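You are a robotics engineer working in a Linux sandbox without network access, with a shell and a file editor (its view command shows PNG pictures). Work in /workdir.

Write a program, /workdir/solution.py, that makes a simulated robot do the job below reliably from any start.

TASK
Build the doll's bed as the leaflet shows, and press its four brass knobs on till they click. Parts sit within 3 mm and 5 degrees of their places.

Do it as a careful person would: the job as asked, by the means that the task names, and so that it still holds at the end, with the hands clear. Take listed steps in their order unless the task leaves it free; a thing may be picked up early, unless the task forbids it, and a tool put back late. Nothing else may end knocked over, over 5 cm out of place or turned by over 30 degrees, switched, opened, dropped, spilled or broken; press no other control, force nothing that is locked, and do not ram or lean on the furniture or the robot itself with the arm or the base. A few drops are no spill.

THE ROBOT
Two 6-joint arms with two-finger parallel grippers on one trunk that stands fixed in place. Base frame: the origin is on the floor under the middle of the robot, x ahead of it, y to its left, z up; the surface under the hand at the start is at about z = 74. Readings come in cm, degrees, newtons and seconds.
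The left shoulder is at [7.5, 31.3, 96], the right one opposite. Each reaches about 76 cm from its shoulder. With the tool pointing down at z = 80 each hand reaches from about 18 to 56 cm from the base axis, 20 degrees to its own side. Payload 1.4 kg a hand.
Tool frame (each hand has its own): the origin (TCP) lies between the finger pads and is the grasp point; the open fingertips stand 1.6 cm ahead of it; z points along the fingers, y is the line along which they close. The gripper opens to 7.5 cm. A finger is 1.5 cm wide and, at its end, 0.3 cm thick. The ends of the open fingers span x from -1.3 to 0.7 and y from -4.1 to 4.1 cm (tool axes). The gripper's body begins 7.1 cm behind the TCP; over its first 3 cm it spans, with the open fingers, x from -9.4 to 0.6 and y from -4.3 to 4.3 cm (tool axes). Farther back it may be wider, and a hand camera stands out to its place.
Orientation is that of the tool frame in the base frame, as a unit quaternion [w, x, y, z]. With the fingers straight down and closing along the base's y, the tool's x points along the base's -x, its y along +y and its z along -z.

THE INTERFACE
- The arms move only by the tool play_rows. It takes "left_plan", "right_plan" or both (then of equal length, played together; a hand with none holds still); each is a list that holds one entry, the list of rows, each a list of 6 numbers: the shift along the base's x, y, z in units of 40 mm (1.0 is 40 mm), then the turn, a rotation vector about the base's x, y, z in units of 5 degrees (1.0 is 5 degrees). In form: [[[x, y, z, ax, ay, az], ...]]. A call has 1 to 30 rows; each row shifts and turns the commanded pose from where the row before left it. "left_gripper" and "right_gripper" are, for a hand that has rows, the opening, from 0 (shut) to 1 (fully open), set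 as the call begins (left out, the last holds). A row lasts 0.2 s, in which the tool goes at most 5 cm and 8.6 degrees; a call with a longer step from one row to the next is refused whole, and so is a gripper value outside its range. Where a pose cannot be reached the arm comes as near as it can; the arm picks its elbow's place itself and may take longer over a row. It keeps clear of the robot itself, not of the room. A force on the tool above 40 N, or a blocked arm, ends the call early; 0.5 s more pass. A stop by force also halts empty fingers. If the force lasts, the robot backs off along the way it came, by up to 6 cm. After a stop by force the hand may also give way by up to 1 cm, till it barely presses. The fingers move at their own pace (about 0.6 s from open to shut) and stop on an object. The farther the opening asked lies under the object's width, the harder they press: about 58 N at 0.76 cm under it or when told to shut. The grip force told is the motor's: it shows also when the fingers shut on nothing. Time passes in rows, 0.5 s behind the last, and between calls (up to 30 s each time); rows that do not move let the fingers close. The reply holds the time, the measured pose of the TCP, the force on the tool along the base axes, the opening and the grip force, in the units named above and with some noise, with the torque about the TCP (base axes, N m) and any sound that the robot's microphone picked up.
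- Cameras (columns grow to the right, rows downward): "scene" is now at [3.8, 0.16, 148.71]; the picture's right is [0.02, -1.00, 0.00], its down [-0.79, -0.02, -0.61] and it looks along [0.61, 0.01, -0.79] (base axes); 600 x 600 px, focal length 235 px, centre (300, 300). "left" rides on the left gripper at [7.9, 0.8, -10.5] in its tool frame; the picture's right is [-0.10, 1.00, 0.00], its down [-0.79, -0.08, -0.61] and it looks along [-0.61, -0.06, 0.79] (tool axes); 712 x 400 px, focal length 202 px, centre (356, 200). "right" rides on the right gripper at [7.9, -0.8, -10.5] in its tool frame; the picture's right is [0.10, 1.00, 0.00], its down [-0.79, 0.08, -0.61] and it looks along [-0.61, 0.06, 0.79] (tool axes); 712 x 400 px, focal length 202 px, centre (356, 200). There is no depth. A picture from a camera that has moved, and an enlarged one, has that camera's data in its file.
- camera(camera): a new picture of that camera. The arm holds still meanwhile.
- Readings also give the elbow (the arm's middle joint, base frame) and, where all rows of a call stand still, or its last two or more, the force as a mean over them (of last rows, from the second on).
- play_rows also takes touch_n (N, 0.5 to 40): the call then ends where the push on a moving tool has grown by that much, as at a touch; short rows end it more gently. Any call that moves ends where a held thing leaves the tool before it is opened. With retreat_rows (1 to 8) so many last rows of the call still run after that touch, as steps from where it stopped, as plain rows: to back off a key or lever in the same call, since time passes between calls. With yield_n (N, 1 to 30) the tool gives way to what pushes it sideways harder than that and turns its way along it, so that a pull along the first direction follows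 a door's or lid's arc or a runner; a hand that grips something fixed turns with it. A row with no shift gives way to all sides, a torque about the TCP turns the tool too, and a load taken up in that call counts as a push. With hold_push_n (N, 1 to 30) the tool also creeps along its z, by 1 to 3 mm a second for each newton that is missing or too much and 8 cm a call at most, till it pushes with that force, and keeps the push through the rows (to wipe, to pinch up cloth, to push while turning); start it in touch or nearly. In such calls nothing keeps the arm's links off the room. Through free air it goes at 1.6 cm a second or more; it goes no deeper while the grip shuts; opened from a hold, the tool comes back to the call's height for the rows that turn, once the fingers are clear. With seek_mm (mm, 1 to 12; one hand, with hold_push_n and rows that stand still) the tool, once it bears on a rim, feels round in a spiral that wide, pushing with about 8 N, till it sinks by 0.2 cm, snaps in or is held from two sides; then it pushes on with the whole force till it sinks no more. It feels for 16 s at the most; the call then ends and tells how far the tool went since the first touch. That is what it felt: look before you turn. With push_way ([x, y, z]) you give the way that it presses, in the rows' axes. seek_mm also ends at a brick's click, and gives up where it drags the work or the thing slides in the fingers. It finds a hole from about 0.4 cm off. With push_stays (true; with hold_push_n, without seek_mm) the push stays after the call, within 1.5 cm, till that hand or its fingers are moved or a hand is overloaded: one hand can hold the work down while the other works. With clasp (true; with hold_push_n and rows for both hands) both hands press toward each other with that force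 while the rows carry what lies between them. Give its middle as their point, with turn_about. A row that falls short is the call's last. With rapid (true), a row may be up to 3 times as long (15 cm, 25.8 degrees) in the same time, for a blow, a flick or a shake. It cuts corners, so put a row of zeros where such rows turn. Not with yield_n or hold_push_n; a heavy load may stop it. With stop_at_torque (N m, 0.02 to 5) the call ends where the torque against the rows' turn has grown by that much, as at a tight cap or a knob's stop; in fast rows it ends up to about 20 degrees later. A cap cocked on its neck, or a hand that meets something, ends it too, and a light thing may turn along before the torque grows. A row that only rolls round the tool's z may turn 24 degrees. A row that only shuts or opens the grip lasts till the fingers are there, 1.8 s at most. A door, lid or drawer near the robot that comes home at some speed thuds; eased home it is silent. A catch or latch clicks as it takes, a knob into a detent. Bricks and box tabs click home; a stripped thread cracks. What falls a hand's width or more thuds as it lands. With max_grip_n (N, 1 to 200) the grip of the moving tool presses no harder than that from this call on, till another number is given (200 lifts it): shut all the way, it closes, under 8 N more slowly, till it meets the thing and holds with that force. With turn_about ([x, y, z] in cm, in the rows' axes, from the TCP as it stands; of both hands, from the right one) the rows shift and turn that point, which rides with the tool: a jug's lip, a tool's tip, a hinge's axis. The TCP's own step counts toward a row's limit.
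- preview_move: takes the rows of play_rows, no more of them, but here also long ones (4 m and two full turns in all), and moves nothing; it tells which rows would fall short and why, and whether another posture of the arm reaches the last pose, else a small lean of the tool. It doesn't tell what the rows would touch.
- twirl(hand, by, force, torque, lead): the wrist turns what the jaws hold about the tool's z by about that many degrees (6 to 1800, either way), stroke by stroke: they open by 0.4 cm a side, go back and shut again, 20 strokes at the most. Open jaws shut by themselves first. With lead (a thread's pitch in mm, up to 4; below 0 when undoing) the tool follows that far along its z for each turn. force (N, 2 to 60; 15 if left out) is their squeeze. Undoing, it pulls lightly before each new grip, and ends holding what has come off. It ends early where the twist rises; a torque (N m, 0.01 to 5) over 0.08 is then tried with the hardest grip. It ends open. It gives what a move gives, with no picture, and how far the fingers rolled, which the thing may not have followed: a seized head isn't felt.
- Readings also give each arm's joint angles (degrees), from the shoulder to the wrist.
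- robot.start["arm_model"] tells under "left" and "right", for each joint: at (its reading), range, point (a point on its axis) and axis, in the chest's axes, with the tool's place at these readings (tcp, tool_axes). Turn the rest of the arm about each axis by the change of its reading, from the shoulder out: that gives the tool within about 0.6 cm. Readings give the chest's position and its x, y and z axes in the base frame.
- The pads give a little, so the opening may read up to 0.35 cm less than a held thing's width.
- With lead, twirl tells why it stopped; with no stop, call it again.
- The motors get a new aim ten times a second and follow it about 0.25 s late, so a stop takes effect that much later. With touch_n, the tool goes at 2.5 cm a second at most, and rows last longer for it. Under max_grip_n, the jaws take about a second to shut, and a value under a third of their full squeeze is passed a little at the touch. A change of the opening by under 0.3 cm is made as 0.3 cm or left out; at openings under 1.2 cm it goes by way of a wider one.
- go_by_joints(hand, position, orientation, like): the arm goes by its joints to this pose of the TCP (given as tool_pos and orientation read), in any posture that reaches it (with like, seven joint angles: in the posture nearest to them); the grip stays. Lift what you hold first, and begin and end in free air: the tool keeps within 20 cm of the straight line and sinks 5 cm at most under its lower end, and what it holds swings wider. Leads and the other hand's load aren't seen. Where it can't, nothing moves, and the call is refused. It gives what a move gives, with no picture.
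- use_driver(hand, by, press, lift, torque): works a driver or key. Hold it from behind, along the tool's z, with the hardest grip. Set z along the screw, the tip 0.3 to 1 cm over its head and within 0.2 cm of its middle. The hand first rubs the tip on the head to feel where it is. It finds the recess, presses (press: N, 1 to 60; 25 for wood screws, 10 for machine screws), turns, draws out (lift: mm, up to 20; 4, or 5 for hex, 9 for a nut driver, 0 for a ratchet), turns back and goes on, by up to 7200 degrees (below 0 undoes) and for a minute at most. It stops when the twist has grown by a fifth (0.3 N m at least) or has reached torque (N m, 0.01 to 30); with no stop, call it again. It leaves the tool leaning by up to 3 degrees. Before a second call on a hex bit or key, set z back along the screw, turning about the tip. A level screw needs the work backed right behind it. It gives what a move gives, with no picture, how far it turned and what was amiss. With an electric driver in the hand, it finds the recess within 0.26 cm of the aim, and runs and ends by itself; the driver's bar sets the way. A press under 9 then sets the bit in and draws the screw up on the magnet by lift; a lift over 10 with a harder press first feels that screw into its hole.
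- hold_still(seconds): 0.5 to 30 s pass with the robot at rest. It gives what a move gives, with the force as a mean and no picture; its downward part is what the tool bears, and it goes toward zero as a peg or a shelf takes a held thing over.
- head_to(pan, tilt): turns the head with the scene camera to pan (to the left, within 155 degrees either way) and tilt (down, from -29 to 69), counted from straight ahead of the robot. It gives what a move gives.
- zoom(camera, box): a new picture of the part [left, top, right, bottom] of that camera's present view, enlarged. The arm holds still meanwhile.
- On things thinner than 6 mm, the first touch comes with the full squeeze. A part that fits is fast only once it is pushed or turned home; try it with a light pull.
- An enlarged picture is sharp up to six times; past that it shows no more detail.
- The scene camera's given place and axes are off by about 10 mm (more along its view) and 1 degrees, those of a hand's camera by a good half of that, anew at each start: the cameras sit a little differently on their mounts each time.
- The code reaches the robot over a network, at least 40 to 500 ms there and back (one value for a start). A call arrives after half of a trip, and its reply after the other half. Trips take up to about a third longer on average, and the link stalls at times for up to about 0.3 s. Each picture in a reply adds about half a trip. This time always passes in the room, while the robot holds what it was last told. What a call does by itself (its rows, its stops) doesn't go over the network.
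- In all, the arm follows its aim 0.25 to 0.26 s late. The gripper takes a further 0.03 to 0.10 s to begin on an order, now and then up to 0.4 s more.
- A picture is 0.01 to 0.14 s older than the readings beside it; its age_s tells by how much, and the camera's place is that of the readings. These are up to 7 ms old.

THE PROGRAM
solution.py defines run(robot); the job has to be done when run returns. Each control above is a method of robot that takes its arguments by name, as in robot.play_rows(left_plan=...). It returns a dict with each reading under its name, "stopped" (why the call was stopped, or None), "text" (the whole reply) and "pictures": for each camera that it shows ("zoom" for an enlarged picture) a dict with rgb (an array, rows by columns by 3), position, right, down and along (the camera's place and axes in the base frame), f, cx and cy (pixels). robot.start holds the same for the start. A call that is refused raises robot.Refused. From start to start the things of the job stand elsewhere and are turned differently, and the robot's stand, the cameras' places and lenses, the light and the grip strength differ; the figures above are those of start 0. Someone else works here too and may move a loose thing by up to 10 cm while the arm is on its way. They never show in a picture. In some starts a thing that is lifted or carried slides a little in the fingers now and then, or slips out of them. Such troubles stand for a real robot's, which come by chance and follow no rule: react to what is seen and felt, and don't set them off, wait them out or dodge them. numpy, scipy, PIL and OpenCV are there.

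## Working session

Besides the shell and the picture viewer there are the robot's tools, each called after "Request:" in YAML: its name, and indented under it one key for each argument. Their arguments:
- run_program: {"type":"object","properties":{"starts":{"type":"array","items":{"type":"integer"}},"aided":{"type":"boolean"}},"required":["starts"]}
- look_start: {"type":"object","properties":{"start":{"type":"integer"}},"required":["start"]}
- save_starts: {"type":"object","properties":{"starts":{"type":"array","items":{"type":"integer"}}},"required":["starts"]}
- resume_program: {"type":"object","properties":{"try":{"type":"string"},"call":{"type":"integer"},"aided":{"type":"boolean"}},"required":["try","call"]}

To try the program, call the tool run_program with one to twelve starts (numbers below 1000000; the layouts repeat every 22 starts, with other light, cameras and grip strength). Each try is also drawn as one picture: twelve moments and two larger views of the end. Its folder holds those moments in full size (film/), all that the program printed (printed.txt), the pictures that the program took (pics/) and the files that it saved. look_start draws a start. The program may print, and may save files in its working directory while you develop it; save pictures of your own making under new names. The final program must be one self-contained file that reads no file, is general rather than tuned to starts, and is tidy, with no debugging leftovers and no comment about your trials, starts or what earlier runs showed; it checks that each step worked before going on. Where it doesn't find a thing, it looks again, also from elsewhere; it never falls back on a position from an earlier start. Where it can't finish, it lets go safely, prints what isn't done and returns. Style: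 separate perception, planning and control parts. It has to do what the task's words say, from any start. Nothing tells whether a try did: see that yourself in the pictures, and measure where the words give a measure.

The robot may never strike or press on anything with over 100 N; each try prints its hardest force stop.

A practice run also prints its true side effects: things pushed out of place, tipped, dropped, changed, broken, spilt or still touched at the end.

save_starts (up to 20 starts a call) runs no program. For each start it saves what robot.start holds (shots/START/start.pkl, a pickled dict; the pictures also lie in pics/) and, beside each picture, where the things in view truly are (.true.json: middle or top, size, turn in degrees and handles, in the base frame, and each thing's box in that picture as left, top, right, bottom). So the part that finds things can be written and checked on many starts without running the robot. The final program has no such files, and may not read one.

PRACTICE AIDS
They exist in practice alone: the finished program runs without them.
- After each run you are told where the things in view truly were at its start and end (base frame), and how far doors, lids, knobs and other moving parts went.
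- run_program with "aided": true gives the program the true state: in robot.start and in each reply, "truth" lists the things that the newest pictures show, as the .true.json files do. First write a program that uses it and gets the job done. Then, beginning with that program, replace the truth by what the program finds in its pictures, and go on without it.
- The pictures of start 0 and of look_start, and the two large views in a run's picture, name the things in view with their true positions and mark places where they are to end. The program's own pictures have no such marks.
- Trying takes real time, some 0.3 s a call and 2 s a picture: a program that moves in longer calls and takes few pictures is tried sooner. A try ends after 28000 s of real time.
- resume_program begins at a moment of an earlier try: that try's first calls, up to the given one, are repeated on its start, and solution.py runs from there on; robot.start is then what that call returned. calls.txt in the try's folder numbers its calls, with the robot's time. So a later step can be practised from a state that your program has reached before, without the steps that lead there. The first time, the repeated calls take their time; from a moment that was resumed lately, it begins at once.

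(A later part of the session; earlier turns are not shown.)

Request:
run_program:
  starts: [110,113,115,118,123,125,127,128,130,131,111,112]

```text
start 110: the program ran to its end; ended at 1436 s after 904 calls; force stops 0; side effects: none; picture: runs/042_start110/film.png
truly, at the start (base frame, cm): short bed end middle [53.3, -15.5, 81.5], turned 13.0 degrees; side rail middle [47.5, 20.5, 76.4], turned 0.0 degrees; side rail middle [47.5, 25.2, 76.4], turned 0.0 degrees; bed slat middle [36.5, 39.1, 75.6], turned -90.0 degrees; bed slat middle [39.7, 36.0, 75.6], turned -90.0 degrees; bed slat middle [45.3, 42.6, 75.6], turned -89.0 degrees; bed slat middle [57.4, 34.8, 75.6], turned -9.0 degrees; bed slat middle [59.9, 45.9, 75.0], turned -176.0 degrees; tall heart panel middle [48.5, -36.0, 81.0], turned -90.0 degrees; short heart panel middle [48.5, -31.0, 78.5], turned -90.0 degrees; bed knob middle [45.7, -14.6, 76.0], turned -1.0 degrees; bed knob middle [34.6, -20.9, 76.0], turned 122.0 degrees; bed knob middle [37.4, -5.6, 76.0], turned -112.0 degrees; bed knob middle [44.5, -46.8, 75.4], turned -81.0 degrees; panel holder middle [48.5, -33.5, 76.3], turned -90.0 degrees
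truly, at the end (base frame, cm): short bed end middle [40.6, -16.5, 81.5], turned 88.0 degrees; side rail middle [46.8, -3.2, 80.9], turned 88.0 degrees; side rail middle [35.1, -2.9, 80.9], turned -91.0 degrees; bed slat middle [41.0, 1.7, 82.0], turned -1.0 degrees; bed slat middle [40.8, -7.9, 82.0], turned 179.0 degrees; bed slat middle [41.2, 6.5, 82.0], turned 179.0 degrees; bed slat middle [40.7, -12.6, 82.0], turned -1.0 degrees; bed slat middle [40.9, -3.0, 82.0], turned 179.0 degrees; tall heart panel middle [41.3, 10.4, 87.9], turned -91.0 degrees; short heart panel middle [40.7, -16.5, 85.4], turned -92.0 degrees; bed knob middle [32.8, 10.6, 92.8], turned 164.0 degrees; bed knob middle [49.1, -16.8, 88.8], turned -178.0 degrees; bed knob middle [49.8, 10.2, 92.8], turned -123.0 degrees; bed knob middle [32.1, -16.3, 88.8], turned 150.0 degrees
undone [] calls 904 pics 451 real 2677 cpu 201

start 113: the program ran to its end; ended at 1419 s after 997 calls; force stops 0; side effects: none; picture: runs/042_start113/film.png
truly, at the start (base frame, cm): short bed end middle [56.2, -9.0, 81.5], turned 179.0 degrees; side rail middle [52.5, 25.5, 76.4], turned 0.0 degrees; side rail middle [52.5, 30.2, 76.4], turned 0.0 degrees; bed slat middle [36.9, 46.6, 75.6], turned -91.0 degrees; bed slat middle [44.8, 8.6, 75.6], turned -78.0 degrees; bed slat middle [56.2, 10.3, 75.6], turned 153.0 degrees; bed slat middle [58.0, 40.7, 75.6], turned 76.0 degrees; bed slat middle [68.1, 40.3, 75.6], turned -50.0 degrees; tall heart panel middle [53.5, -31.0, 81.0], turned -90.0 degrees; short heart panel middle [53.5, -26.0, 78.5], turned -90.0 degrees; bed knob middle [45.0, -11.4, 76.0], turned 76.0 degrees; bed knob middle [38.3, -8.5, 76.0], turned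 -92.0 degrees; bed knob middle [40.8, -33.7, 76.0], turned -62.0 degrees; bed knob middle [49.8, -36.2, 76.0], turned -149.0 degrees; panel holder middle [53.5, -28.5, 76.3], turned -90.0 degrees
truly, at the end (base frame, cm): short bed end middle [46.9, -14.6, 81.5], turned -89.0 degrees; side rail middle [40.8, -1.3, 80.9], turned -89.0 degrees; side rail middle [52.5, -1.0, 80.9], turned 91.0 degrees; bed slat middle [46.5, 8.5, 82.0], turned -179.0 degrees; bed slat middle [46.9, -10.8, 82.0], turned 1.0 degrees; bed slat middle [46.7, -5.9, 82.0], turned -178.0 degrees; bed slat middle [46.5, 3.7, 82.0], turned 1.0 degrees; bed slat middle [46.7, -1.1, 82.0], turned 1.0 degrees; tall heart panel middle [46.5, 12.3, 87.9], turned -89.0 degrees; short heart panel middle [46.9, -14.6, 85.4], turned -89.0 degrees; bed knob middle [38.4, -14.8, 88.8], turned 120.0 degrees; bed knob middle [55.4, -14.4, 88.8], turned -133.0 degrees; bed knob middle [54.9, 12.5, 92.8], turned 177.0 degrees; bed knob middle [37.9, 12.1, 92.8], turned -103.0 degrees
undone [] calls 997 pics 496 real 2192 cpu 207

start 115: the program ran to its end; ended at 1526 s after 977 calls; force stops 0; side effects: none; picture: runs/042_start115/film.png
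truly, at the start (base frame, cm): short bed end middle [48.9, 0.0, 81.5], turned 10.0 degrees; side rail middle [49.6, 34.5, 76.4], turned -177.0 degrees; side rail middle [47.5, 40.2, 76.4], turned 0.0 degrees; bed slat middle [34.3, 56.3, 75.6], turned 89.0 degrees; bed slat middle [39.7, 51.0, 75.6], turned -90.0 degrees; bed slat middle [34.5, 24.4, 75.6], turned 100.0 degrees; bed slat middle [50.1, 51.0, 75.6], turned -90.0 degrees; bed slat middle [61.9, 57.9, 75.6], turned 60.0 degrees; tall heart panel middle [48.5, -21.0, 81.0], turned -90.0 degrees; short heart panel middle [48.5, -16.0, 78.5], turned -90.0 degrees; bed knob middle [41.2, 1.1, 76.0], turned 51.0 degrees; bed knob middle [58.7, -0.7, 76.0], turned -164.0 degrees; bed knob middle [34.8, 9.1, 76.0], turned -169.0 degrees; bed knob middle [43.3, -31.1, 75.1], turned -12.0 degrees; panel holder middle [48.5, -18.5, 76.3], turned -90.0 degrees
truly, at the end (base frame, cm): short bed end middle [41.2, -7.9, 81.5], turned 90.0 degrees; side rail middle [47.0, 5.6, 80.9], turned 90.0 degrees; side rail middle [35.4, 5.6, 80.9], turned -90.0 degrees; bed slat middle [41.2, -4.0, 82.0], turned 0.0 degrees; bed slat middle [41.2, 10.4, 82.0], turned -180.0 degrees; bed slat middle [41.2, 15.2, 82.0], turned -180.0 degrees; bed slat middle [41.1, 0.8, 82.0], turned -180.0 degrees; bed slat middle [41.2, 5.6, 82.0], turned 0.0 degrees; tall heart panel middle [41.2, 19.1, 87.9], turned -90.0 degrees; short heart panel middle [41.1, -7.8, 85.4], turned -90.0 degrees; bed knob middle [32.7, 19.1, 92.8], turned -169.0 degrees; bed knob middle [49.7, -7.9, 88.8], turned 89.0 degrees; bed knob middle [49.7, 19.1, 92.8], turned -39.0 degrees; bed knob middle [32.7, -7.8, 88.8], turned -99.0 degrees; tall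 bed end middle [41.2, 19.1, 83.5], turned -90.0 degrees
undone [] calls 977 pics 472 real 2223 cpu 200

start 118: the program ran to its end; ended at 1296 s after 936 calls; force stops 0; side effects: none; picture: runs/042_start118/film.png
truly, at the start (base frame, cm): short bed end middle [49.0, -35.7, 81.5], turned -164.0 degrees; side rail middle [47.5, -16.9, 76.4], turned -15.0 degrees; side rail middle [47.5, 5.2, 76.4], turned 0.0 degrees; bed slat middle [32.2, 25.8, 75.4], turned -118.0 degrees; bed slat middle [37.2, -3.5, 75.6], turned -161.0 degrees; bed slat middle [44.6, 17.5, 75.6], turned 95.0 degrees; bed slat middle [53.6, 17.6, 75.6], turned 75.0 degrees; bed slat middle [61.0, 16.6, 75.6], turned 98.0 degrees; tall heart panel middle [48.5, -56.0, 81.0], turned -90.0 degrees; short heart panel middle [48.5, -51.0, 78.5], turned -90.0 degrees; bed knob middle [29.3, -21.5, 75.1], turned 100.0 degrees; bed knob middle [38.9, -34.2, 76.0], turned 47.0 degrees; bed knob middle [35.7, -27.4, 76.0], turned 23.0 degrees; green felt board middle [49.0, -20.0, 74.4], turned -90.0 degrees; tall bed end middle [56.0, -6.5, 83.5], turned -90.0 degrees; panel holder middle [48.5, -53.5, 76.3], turned -90.0 degrees
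truly, at the end (base frame, cm): short bed end middle [40.4, -30.7, 81.5], turned -92.0 degrees; side rail middle [46.6, -17.4, 80.9], turned 89.0 degrees; side rail middle [34.9, -17.1, 80.9], turned 89.0 degrees; bed slat middle [40.6, -22.0, 82.0], turned 179.0 degrees; bed slat middle [40.5, -26.8, 82.0], turned 179.0 degrees; bed slat middle [40.9, -7.6, 82.0], turned 179.0 degrees; bed slat middle [40.9, -12.5, 82.0], turned -1.0 degrees; bed slat middle [40.8, -17.2, 82.0], turned 179.0 degrees; tall heart panel middle [41.0, -3.8, 87.9], turned -91.0 degrees; short heart panel middle [40.5, -30.7, 85.4], turned -92.0 degrees; bed knob middle [32.5, -3.6, 92.8], turned 54.0 degrees; bed knob middle [49.5, -3.9, 92.8], turned -103.0 degrees; bed knob middle [48.9, -31.0, 88.8], turned 115.0 degrees; bed knob middle [31.9, -30.5, 88.8], turned 178.0 degrees
undone [] calls 936 pics 450 real 1960 cpu 204

start 123: the program ran to its end; ended at 1882 s after 1108 calls; force stops 0; side effects: none; picture: runs/042_start123/film.png
truly, at the start (base frame, cm): short bed end middle [51.2, -20.1, 81.5], turned 78.0 degrees; side rail middle [47.5, 10.5, 76.4], turned 0.0 degrees; side rail middle [47.5, 15.2, 76.4], turned 0.0 degrees; bed slat middle [39.1, 23.6, 75.6], turned -132.0 degrees; bed slat middle [49.5, 31.7, 75.6], turned -78.0 degrees; bed slat middle [31.7, 1.7, 75.6], turned 72.0 degrees; bed slat middle [56.9, 19.9, 75.6], turned 172.0 degrees; bed slat middle [60.1, 32.5, 75.6], turned -94.0 degrees; tall heart panel middle [48.5, -46.0, 81.0], turned -90.0 degrees; short heart panel middle [48.5, -41.0, 78.5], turned -90.0 degrees; bed knob middle [31.2, -11.1, 76.0], turned 21.0 degrees; bed knob middle [38.4, -22.5, 76.0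], turned -120.0 degrees; bed knob middle [42.8, -12.2, 76.0], turned -151.0 degrees; green felt board middle [49.0, -10.0, 74.4], turned -90.0 degrees; tall bed end middle [56.0, 3.5, 83.5], turned -90.0 degrees; panel holder middle [48.5, -43.5, 76.3], turned -90.0 degrees
truly, at the end (base frame, cm): short bed end middle [41.1, -28.4, 81.5], turned 91.0 degrees; side rail middle [46.9, -14.9, 80.9], turned 90.0 degrees; side rail middle [35.2, -14.9, 80.9], turned 90.0 degrees; bed slat middle [41.1, -5.3, 82.0], turned -180.0 degrees; bed slat middle [41.2, -24.5, 82.0], turned 0.0 degrees; bed slat middle [41.0, -10.1, 82.0], turned 0.0 degrees; bed slat middle [41.2, -19.7, 82.0], turned -180.0 degrees; bed slat middle [41.1, -14.9, 82.0], turned -180.0 degrees; tall heart panel middle [41.0, -1.4, 87.9], turned -90.0 degrees; short heart panel middle [41.1, -28.4, 85.4], turned -90.0 degrees; bed knob middle [49.6, -28.3, 88.8], turned -131.0 degrees; bed knob middle [32.6, -28.5, 88.8], turned 102.0 degrees; bed knob middle [32.5, -1.4, 92.8], turned 149.0 degrees; bed knob middle [49.5, -1.4, 92.8], turned -137.0 degrees
undone [] calls 1108 pics 546 real 2772 cpu 250

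start 125: the program ran to its end; ended at 803 s after 582 calls; force stops 0; side effects: none; picture: runs/042_start125/film.png
truly, at the start (base frame, cm): short bed end middle [50.0, -31.5, 81.5], turned -90.0 degrees; side rail middle [47.5, 10.5, 76.4], turned 0.0 degrees; side rail middle [52.2, -12.6, 76.4], turned 2.0 degrees; bed slat middle [29.1, 15.7, 74.7], turned -90.0 degrees; bed slat middle [46.1, 33.2, 75.6], turned -159.0 degrees; bed slat middle [47.0, -1.9, 75.6], turned -176.0 degrees; bed slat middle [64.9, 27.5, 75.6], turned -108.0 degrees; bed slat middle [32.9, 32.4, 75.6], turned -114.0 degrees; tall heart panel middle [48.5, -46.0, 81.0], turned -90.0 degrees; short heart panel middle [48.5, -41.0, 78.5], turned -90.0 degrees; bed knob middle [46.6, -24.0, 76.0], turned -39.0 degrees; bed knob middle [38.0, -50.3, 76.0], turned -81.0 degrees; bed knob middle [45.7, -19.1, 76.0], turned 25.0 degrees; bed knob middle [38.7, -23.6, 76.0], turned -21.0 degrees; green felt board middle [49.0, -10.0, 74.4], turned -90.0 degrees; panel holder middle [48.5, -43.5, 76.3], turned -90.0 degrees
truly, at the end (base frame, cm): short bed end middle [41.1, -7.3, 81.5], turned -91.0 degrees; side rail middle [47.0, 6.2, 80.9], turned -90.0 degrees; side rail middle [35.3, 6.3, 80.9], turned 90.0 degrees; bed slat middle [41.1, 1.5, 82.0], turned 0.0 degrees; bed slat middle [41.2, 15.8, 82.0], turned 180.0 degrees; bed slat middle [41.0, -3.4, 82.0], turned 179.0 degrees; bed slat middle [41.1, 6.2, 82.0], turned 180.0 degrees; bed slat middle [41.1, 11.0, 82.0], turned 180.0 degrees; tall heart panel middle [48.5, -46.0, 81.0], turned -90.0 degrees; short heart panel middle [48.5, -41.0, 78.5], turned -90.0 degrees; bed knob middle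 [46.6, -24.0, 76.0], turned -39.0 degrees; bed knob middle [38.0, -50.3, 76.0], turned -81.0 degrees; bed knob middle [45.7, -19.1, 76.0], turned 25.0 degrees; bed knob middle [38.7, -23.6, 76.0], turned -21.0 degrees; tall bed end middle [41.2, 19.7, 83.5], turned -90.0 degrees
undone ["the tall panel isn't in", "the short panel isn't in"] calls 582 pics 291 real 1225 cpu 136

start 127: the program ran to its end; ended at 1417 s after 962 calls; force stops 0; side effects: none; picture: runs/042_start127/film.png
truly, at the start (base frame, cm): short bed end middle [63.0, -15.6, 81.5], turned 73.0 degrees; side rail middle [52.5, 20.5, 76.4], turned 0.0 degrees; side rail middle [52.5, 25.2, 76.4], turned 0.0 degrees; bed slat middle [39.5, 36.0, 75.6], turned -90.0 degrees; bed slat middle [44.7, 36.0, 75.6], turned -90.0 degrees; bed slat middle [49.9, 36.0, 75.6], turned -90.0 degrees; bed slat middle [55.1, 36.0, 75.6], turned -90.0 degrees; bed slat middle [65.2, 37.6, 75.6], turned -132.0 degrees; tall heart panel middle [53.5, -36.0, 81.0], turned -90.0 degrees; short heart panel middle [53.5, -31.0, 78.5], turned -90.0 degrees; bed knob middle [42.4, -46.2, 75.1], turned 89.0 degrees; bed knob middle [48.0, -7.0, 76.0], turned 173.0 degrees; bed knob middle [41.5, -20.9, 76.0], turned 101.0 degrees; bed knob middle [48.7, -25.5, 76.0], turned 96.0 degrees; panel holder middle [53.5, -33.5, 76.3], turned -90.0 degrees
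truly, at the end (base frame, cm): short bed end middle [46.2, -15.3, 81.5], turned 91.0 degrees; side rail middle [40.4, -1.9, 80.9], turned -90.0 degrees; side rail middle [52.0, -1.7, 80.9], turned 90.0 degrees; bed slat middle [46.1, 7.8, 82.0], turned -179.0 degrees; bed slat middle [46.3, -11.4, 82.0], turned -179.0 degrees; bed slat middle [46.1, 3.0, 82.0], turned -179.0 degrees; bed slat middle [46.2, -6.6, 82.0], turned -179.0 degrees; bed slat middle [46.1, -1.8, 82.0], turned -179.0 degrees; tall heart panel middle [46.0, 11.7, 87.9], turned -89.0 degrees; short heart panel middle [46.2, -15.2, 85.4], turned -90.0 degrees; bed knob middle [54.6, 11.7, 92.8], turned -151.0 degrees; bed knob middle [37.6, 11.6, 92.8], turned 169.0 degrees; bed knob middle [37.7, -15.3, 88.8], turned 54.0 degrees; bed knob middle [54.7, -15.2, 88.8], turned -101.0 degrees
undone [] calls 962 pics 469 real 2172 cpu 198

start 128: the program ran to its end; ended at 1766 s after 1026 calls; force stops 0; side effects: none; picture: runs/042_start128/film.png
truly, at the start (base frame, cm): short bed end middle [57.0, -2.9, 81.5], turned -107.0 degrees; side rail middle [52.5, 25.5, 76.4], turned 0.0 degrees; side rail middle [52.5, 30.2, 76.4], turned 0.0 degrees; bed slat middle [39.9, 45.0, 75.6], turned 80.0 degrees; bed slat middle [44.7, 41.0, 75.6], turned -90.0 degrees; bed slat middle [54.0, 44.5, 75.6], turned -114.0 degrees; bed slat middle [46.4, 15.4, 75.6], turned -98.0 degrees; bed slat middle [63.6, 45.9, 75.6], turned -63.0 degrees; tall heart panel middle [53.5, -31.0, 81.0], turned -90.0 degrees; short heart panel middle [53.5, -26.0, 78.5], turned -90.0 degrees; bed knob middle [43.1, -41.1, 75.1], turned 113.0 degrees; bed knob middle [42.2, -12.4, 76.0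], turned -107.0 degrees; bed knob middle [41.9, -21.5, 76.0], turned 9.0 degrees; bed knob middle [54.4, -17.7, 76.0], turned -144.0 degrees; tall bed end middle [61.0, 18.5, 83.5], turned -90.0 degrees; panel holder middle [53.5, -28.5, 76.3], turned -90.0 degrees
truly, at the end (base frame, cm): short bed end middle [46.8, -10.3, 81.5], turned -88.0 degrees; side rail middle [40.7, 3.1, 80.9], turned -89.0 degrees; side rail middle [52.3, 3.4, 80.9], turned 91.0 degrees; bed slat middle [46.3, 12.8, 82.0], turned 2.0 degrees; bed slat middle [46.6, -6.3, 82.0], turned -178.0 degrees; bed slat middle [46.6, -1.5, 82.0], turned -178.0 degrees; bed slat middle [46.4, 8.0, 82.0], turned 2.0 degrees; bed slat middle [46.4, 3.3, 82.0], turned 2.0 degrees; tall heart panel middle [46.2, 16.7, 87.9], turned -88.0 degrees; short heart panel middle [46.8, -10.3, 85.4], turned -88.0 degrees; bed knob middle [54.7, 17.0, 92.8], turned -151.0 degrees; bed knob middle [55.3, -9.9, 88.8], turned -161.0 degrees; bed knob middle [38.3, -10.6, 88.8], turned 143.0 degrees; bed knob middle [37.7, 16.5, 92.8], turned -140.0 degrees
undone [] calls 1026 pics 511 real 2677 cpu 232

start 130: the program ran to its end; ended at 1290 s after 850 calls; force stops 0; side effects: none; picture: runs/042_start130/film.png
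truly, at the start (base frame, cm): short bed end middle [50.0, -21.5, 81.5], turned -90.0 degrees; side rail middle [47.5, 20.5, 76.4], turned 0.0 degrees; side rail middle [47.5, 25.2, 76.4], turned 0.0 degrees; bed slat middle [60.3, 29.6, 75.6], turned 171.0 degrees; bed slat middle [39.7, 36.0, 75.6], turned -90.0 degrees; bed slat middle [44.9, 36.0, 75.6], turned -90.0 degrees; bed slat middle [50.8, 41.1, 75.6], turned 98.0 degrees; bed slat middle [60.2, 39.8, 75.6], turned -134.0 degrees; tall heart panel middle [48.5, -36.0, 81.0], turned -90.0 degrees; short heart panel middle [48.5, -31.0, 78.5], turned -90.0 degrees; bed knob middle [37.5, -26.6, 76.0], turned 161.0 degrees; bed knob middle [49.3, -11.4, 76.0], turned -104.0 degrees; bed knob middle [39.3, -41.0, 76.0], turned 129.0 degrees; bed knob middle [45.3, -8.5, 76.0], turned 118.0 degrees; panel holder middle [48.5, -33.5, 76.3], turned -90.0 degrees; green felt board middle [49.0, 0.0, 74.4], turned -90.0 degrees
truly, at the end (base frame, cm): short bed end middle [41.5, -16.9, 81.5], turned -90.0 degrees; side rail middle [35.5, -3.4, 80.9], turned -89.0 degrees; side rail middle [47.2, -3.3, 80.9], turned 90.0 degrees; bed slat middle [41.5, -8.2, 82.0], turned -179.0 degrees; bed slat middle [41.3, 6.2, 82.0], turned -179.0 degrees; bed slat middle [41.4, -13.0, 82.0], turned -179.0 degrees; bed slat middle [41.3, 1.4, 82.0], turned 1.0 degrees; bed slat middle [41.4, -3.4, 82.0], turned -179.0 degrees; tall heart panel middle [41.2, 10.1, 87.9], turned -89.0 degrees; short heart panel middle [41.5, -16.8, 85.4], turned -89.0 degrees; bed knob middle [33.0, -16.9, 88.8], turned -90.0 degrees; bed knob middle [32.7, 10.0, 92.8], turned -143.0 degrees; bed knob middle [50.0, -16.8, 88.8],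 turned -159.0 degrees; bed knob middle [49.7, 10.2, 92.8], turned -132.0 degrees
undone [] calls 850 pics 445 real 2021 cpu 192

start 131: the program ran to its end; ended at 1819 s after 1076 calls; force stops 0; side effects: none; picture: runs/042_start131/film.png
truly, at the start (base frame, cm): short bed end middle [54.3, -15.0, 81.5], turned -151.0 degrees; side rail middle [52.5, 20.5, 76.4], turned 0.0 degrees; side rail middle [52.5, 25.2, 76.4], turned 0.0 degrees; bed slat middle [39.5, 36.0, 75.6], turned -90.0 degrees; bed slat middle [44.3, 43.3, 75.6], turned -100.0 degrees; bed slat middle [49.9, 36.0, 75.6], turned -90.0 degrees; bed slat middle [64.2, 35.2, 75.6], turned 153.0 degrees; bed slat middle [42.1, 11.2, 75.6], turned 155.0 degrees; tall heart panel middle [53.5, -36.0, 81.0], turned -90.0 degrees; short heart panel middle [53.5, -31.0, 78.5], turned -90.0 degrees; bed knob middle [37.8, -11.6, 76.0], turned -164.0 degrees; bed knob middle [52.7, 4.0, 76.0], turned -104.0 degrees; bed knob middle [51.1, -43.4, 76.0], turned 91.0 degrees; bed knob middle [43.3, -14.6, 76.0], turned 18.0 degrees; panel holder middle [53.5, -33.5, 76.3], turned -90.0 degrees; green felt board middle [54.0, 0.0, 74.4], turned -90.0 degrees
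truly, at the end (base frame, cm): short bed end middle [45.8, -16.5, 81.5], turned -91.0 degrees; side rail middle [40.5, -2.8, 80.9], turned -92.0 degrees; side rail middle [52.0, -3.1, 80.9], turned 88.0 degrees; bed slat middle [46.6, 6.6, 82.0], turned 179.0 degrees; bed slat middle [46.4, 1.8, 82.0], turned 178.0 degrees; bed slat middle [46.0, -12.6, 82.0], turned 179.0 degrees; bed slat middle [46.2, -3.0, 82.0], turned 179.0 degrees; bed slat middle [46.1, -7.8, 82.0], turned 179.0 degrees; tall heart panel middle [46.8, 10.5, 87.9], turned -92.0 degrees; short heart panel middle [45.9, -16.5, 85.4], turned -91.0 degrees; bed knob middle [54.3, -16.7, 88.8], turned -165.0 degrees; bed knob middle [55.2, 10.3, 92.8], turned 102.0 degrees; bed knob middle [37.3, -16.3, 88.8], turned -99.0 degrees; bed knob middle [38.2, 10.8, 92.8], turned 150.0 degrees
undone [] calls 1076 pics 540 real 2841 cpu 245

start 111: the program ran to its end; ended at 1395 s after 1046 calls; force stops 0; side effects: none; picture: runs/042_start111/film.png
truly, at the start (base frame, cm): short bed end middle [60.4, -25.1, 81.5], turned -85.0 degrees; side rail middle [52.5, 15.5, 76.4], turned 0.0 degrees; side rail middle [52.5, 20.2, 76.4], turned 0.0 degrees; bed slat middle [37.3, 31.8, 75.6], turned -112.0 degrees; bed slat middle [44.7, 31.0, 75.6], turned -90.0 degrees; bed slat middle [49.9, 31.0, 75.6], turned -90.0 degrees; bed slat middle [55.1, 31.0, 75.6], turned -90.0 degrees; bed slat middle [67.7, 29.1, 75.6], turned 85.0 degrees; tall heart panel middle [53.5, -41.0, 81.0], turned -90.0 degrees; short heart panel middle [53.5, -36.0, 78.5], turned -90.0 degrees; bed knob middle [41.4, -14.7, 76.0], turned 25.0 degrees; bed knob middle [34.4, -41.1, 75.1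], turned 84.0 degrees; bed knob middle [56.9, -16.8, 76.0], turned 53.0 degrees; bed knob middle [44.5, -28.5, 76.0], turned 48.0 degrees; panel holder middle [53.5, -38.5, 76.3], turned -90.0 degrees
truly, at the end (base frame, cm): short bed end middle [46.1, -18.8, 81.5], turned -90.0 degrees; side rail middle [40.4, -5.3, 80.9], turned -90.0 degrees; side rail middle [52.0, -5.3, 80.9], turned 90.0 degrees; bed slat middle [46.3, 4.3, 82.0], turned 180.0 degrees; bed slat middle [46.1, -0.5, 82.0], turned 180.0 degrees; bed slat middle [46.1, -14.9, 82.0], turned 180.0 degrees; bed slat middle [46.1, -10.1, 82.0], turned 180.0 degrees; bed slat middle [46.1, -5.3, 82.0], turned 0.0 degrees; tall heart panel middle [46.2, 8.1, 87.9], turned -90.0 degrees; short heart panel middle [46.1, -18.8, 85.4], turned -90.0 degrees; bed knob middle [54.6, -18.8, 88.8], turned -2.0 degrees; bed knob middle [37.6, -18.7, 88.8], turned -116.0 degrees; bed knob middle [54.7, 8.1, 92.8], turned -121.0 degrees; bed knob middle [37.7, 8.2, 92.8], turned 159.0 degrees
undone [] calls 1046 pics 539 real 2238 cpu 230

start 112: the program ran to its end; ended at 656 s after 249 calls; force stops 0; side effects: bed foot is still touched; picture: runs/042_start112/film.png
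truly, at the start (base frame, cm): short bed end middle [60.2, -22.0, 81.5], turned 5.0 degrees; side rail middle [52.5, 15.5, 76.4], turned 0.0 degrees; side rail middle [52.5, 20.2, 76.4], turned 0.0 degrees; bed slat middle [39.5, 31.0, 75.6], turned -90.0 degrees; bed slat middle [48.2, 40.8, 74.7], turned 176.0 degrees; bed slat middle [49.9, 31.0, 75.6], turned -90.0 degrees; bed slat middle [55.1, 31.0, 75.6], turned -90.0 degrees; bed slat middle [68.2, 34.7, 75.6], turned -23.0 degrees; tall heart panel middle [53.5, -41.0, 81.0], turned -90.0 degrees; short heart panel middle [53.5, -36.0, 78.5], turned -90.0 degrees; bed knob middle [41.0, 9.0, 76.0], turned 104.0 degrees; bed knob middle [39.9, -16.2, 76.0], turned 84.0 degrees; bed knob middle [50.9, -3.3, 76.0], turned -44.0 degrees; bed knob middle [37.9, -12.0, 76.0], turned -18.0 degrees; green felt board middle [54.0, -5.0, 74.4], turned -90.0 degrees; tall bed end middle [61.0, 8.5, 83.5], turned -90.0 degrees
truly, at the end (base frame, cm): short bed end middle [26.9, -40.7, 112.3], turned -3.0 degrees; side rail middle [52.5, 15.5, 76.4], turned 0.0 degrees; side rail middle [52.5, 20.2, 76.4], turned 0.0 degrees; bed slat middle [39.5, 31.0, 75.6], turned -90.0 degrees; bed slat middle [48.2, 40.8, 74.7], turned 176.0 degrees; bed slat middle [49.9, 31.0, 75.6], turned -90.0 degrees; bed slat middle [55.1, 31.0, 75.6], turned -90.0 degrees; bed slat middle [68.2, 34.7, 75.6], turned -23.0 degrees; tall heart panel middle [53.5, -41.0, 81.0], turned -90.0 degrees; short heart panel middle [53.5, -36.0, 78.5], turned -90.0 degrees; bed knob middle [46.2, -28.1, 76.0], turned -7.0 degrees; bed knob middle [38.7, -41.2, 76.0], turned -39.0 degrees; bed knob middle [40.1, -46.1, 76.0], turned 73.0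 degrees; bed knob middle [38.2, -31.4, 76.0], turned 168.0 degrees
undone ["the short end isn't in", "the far rail isn't in"] calls 249 pics 125 real 1117 cpu 268
```

```bash
cd /workdir; for s in 125 112; do echo == $s; grep -E "SETBACK|FORGET|found|----|MOVE|inspect|SURVEY|EXC|SITE|CONFIRM|END" runs/042_start$s/log.txt | cut -c1-200 | tail -48; done
```

```text
== 125
 528  735.5   found ['tall panel(48.54,-47.26,75.50 y-179.8 t0.0)']
 528  735.5  ---- fill tall panel
 528  735.5   FORGET tall panel (48.54,-47.26,75.50 y-179.8 t0.0)
 532  742.8   found ['tall panel(48.50,-47.43,75.50 y179.4 t0.0)']
 532  742.8   SETBACK no tall panel was within reach
 532  742.8 ---- take_stock
 533  746.6  SURVEY
 537  746.6  ---- fill tall panel
 537  746.6   FORGET tall panel (48.52,-47.27,75.50 y-179.9 t0.0)
 541  753.7   found ['tall panel(48.52,-47.38,75.50 y178.9 t0.0)']
 541  753.7   SETBACK no tall panel was within reach
 541  753.7 ---- take_stock
 542  757.2  SURVEY
 546  757.2  ---- fill tall panel
 546  757.2   FORGET tall panel (48.52,-47.26,75.50 y-179.9 t0.0)
 548  761.4   found ['tall panel(31.21,19.44,75.50 y89.9 t0.0)']
 548  761.4   SETBACK no tall panel was within reach
 548  761.4 ---- take_stock
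 549  764.8  SURVEY
 553  764.8   FORGET tall panel (31.21,19.44,75.50 y89.9 t0.0)
 553  764.8   found ['tall panel(48.53,-47.26,75.50 y0.1 t0.0)']
 553  764.8  ---- fill tall panel
 553  764.8   FORGET tall panel (48.53,-47.26,75.50 y0.1 t0.0)
 557  772.1   found ['tall panel(48.54,-47.47,75.50 y177.9 t0.0)']
 557  772.1   SETBACK no tall panel was within reach
 557  772.1 ---- take_stock
 558  775.6  SURVEY
 562  775.6  ---- fill tall panel
 562  775.6   FORGET tall panel (48.52,-47.27,75.50 y-179.9 t0.0)
 564  779.9   found ['tall panel(31.22,19.60,75.50 y90.1 t0.0)']
 564  779.9   SETBACK no tall panel was within reach
 564  779.9 ---- take_stock
 565  783.3  SURVEY
 569  783.3   FORGET tall panel (31.22,19.60,75.50 y90.1 t0.0)
 569  783.3   found ['tall panel(48.53,-47.26,75.50 y0.1 t0.0)']
 569  783.3  ---- fill tall panel
 569  783.3   FORGET tall panel (48.53,-47.26,75.50 y0.1 t0.0)
 571  787.7   found ['tall panel(31.25,19.93,75.50 y90.0 t0.0)']
 571  787.7   SETBACK no tall panel was within reach
 571  787.7 ---- take_stock
 572  791.1  SURVEY
 576  791.1   FORGET tall panel (31.25,19.93,75.50 y90.0 t0.0)
 576  791.1   found ['tall panel(48.53,-47.26,75.50 y0.1 t0.0)']
 576  791.1  ---- fill tall panel
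 576  791.1   FORGET tall panel (48.53,-47.26,75.50 y0.1 t0.0)
 581  799.1   found ['tall panel(48.53,-47.43,75.50 y178.8 t0.0)']
 581  799.1   SETBACK no tall panel was within reach
 582  802.6 END undone ["the tall panel isn't in", "the short panel isn't in"]
== 112
  56  123.2  ---- fill tall end
  56  123.2   MOVE knob (51.62,-1.53,76.00 y-143.3 t92.3) -> park (41.97,-44.93,76.20 y-60.4 t90.0) right cost 5.1 rough False lean 17
  60  131.5    inspect True knob (51.78,-1.08,76.00 y-133.0 t89.9) moved 0.47,11 
  70  153.9  ---- fill tall end
  70  153.9   MOVE tall end (61.95,10.58,74.90 y1.0 t0.0) -> tall end (47.29,9.68,74.90 y1.0 t0.0) left cost 2.1 rough False lean 30
  73  164.0    inspect True tall end (61.97,10.43,74.90 y1.1 t0.0) moved 0.16,0 
  99  193.0    CONFIRM True tall end (47.06,9.57,74.90 y0.9 t0.0) slot (47.29,9.68,74.90 y1.0 t0.0) 
  99  193.0  ---- fill short end
  99  193.0   MOVE short end (61.79,-20.27,74.90 y96.3 t0.0) -> short end (47.49,-17.43,74.90 y0.9 t0.0) right cost 2.2 rough False lean 30
 103  206.0    inspect True short end (61.75,-20.23,74.90 y96.4 t0.0) moved 0.06,0 
 106  212.7    FORGET short end (61.24,-20.12,79.33 y-83.4 t0.9)
 106  212.7    SETBACK the short end left the fingers
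 106  212.7 ---- take_stock
 107  217.4  SURVEY
 111  217.4  ---- fill short end
 116  238.6   SURVEY
 122  253.0   SURVEY
 130  277.6   SETBACK no short end was within reach
 130  277.6 ---- take_stock
 131  286.6  SURVEY
 135  286.6  ---- fill short end
 147  334.5   SETBACK no short end was within reach
 147  334.5 ---- take_stock
 148  343.3  SURVEY
 152  343.3  ---- fill short end
 157  364.9   SURVEY
 167  396.9   SETBACK no short end was within reach
 167  396.9 ---- take_stock
 168  406.3  SURVEY
 172  406.3  ---- fill short end
 177  427.4   SURVEY
 183  441.8   SURVEY
 191  467.5   SETBACK no short end was within reach
 191  467.5 ---- take_stock
 192  476.6  SURVEY
 196  476.6  ---- fill short end
 208  524.5   SETBACK no short end was within reach
 208  524.5 ---- take_stock
 209  533.4  SURVEY
 213  533.4  ---- fill short end
 220  561.5   SURVEY
 228  585.8   SETBACK no short end was within reach
 228  585.8 ---- take_stock
 229  594.5  SURVEY
 233  594.5  ---- fill short end
 238  614.9   SURVEY
 248  646.7   SETBACK no short end was within reach
 249  655.7 END undone ["the short end isn't in", "the far rail isn't in"]
```

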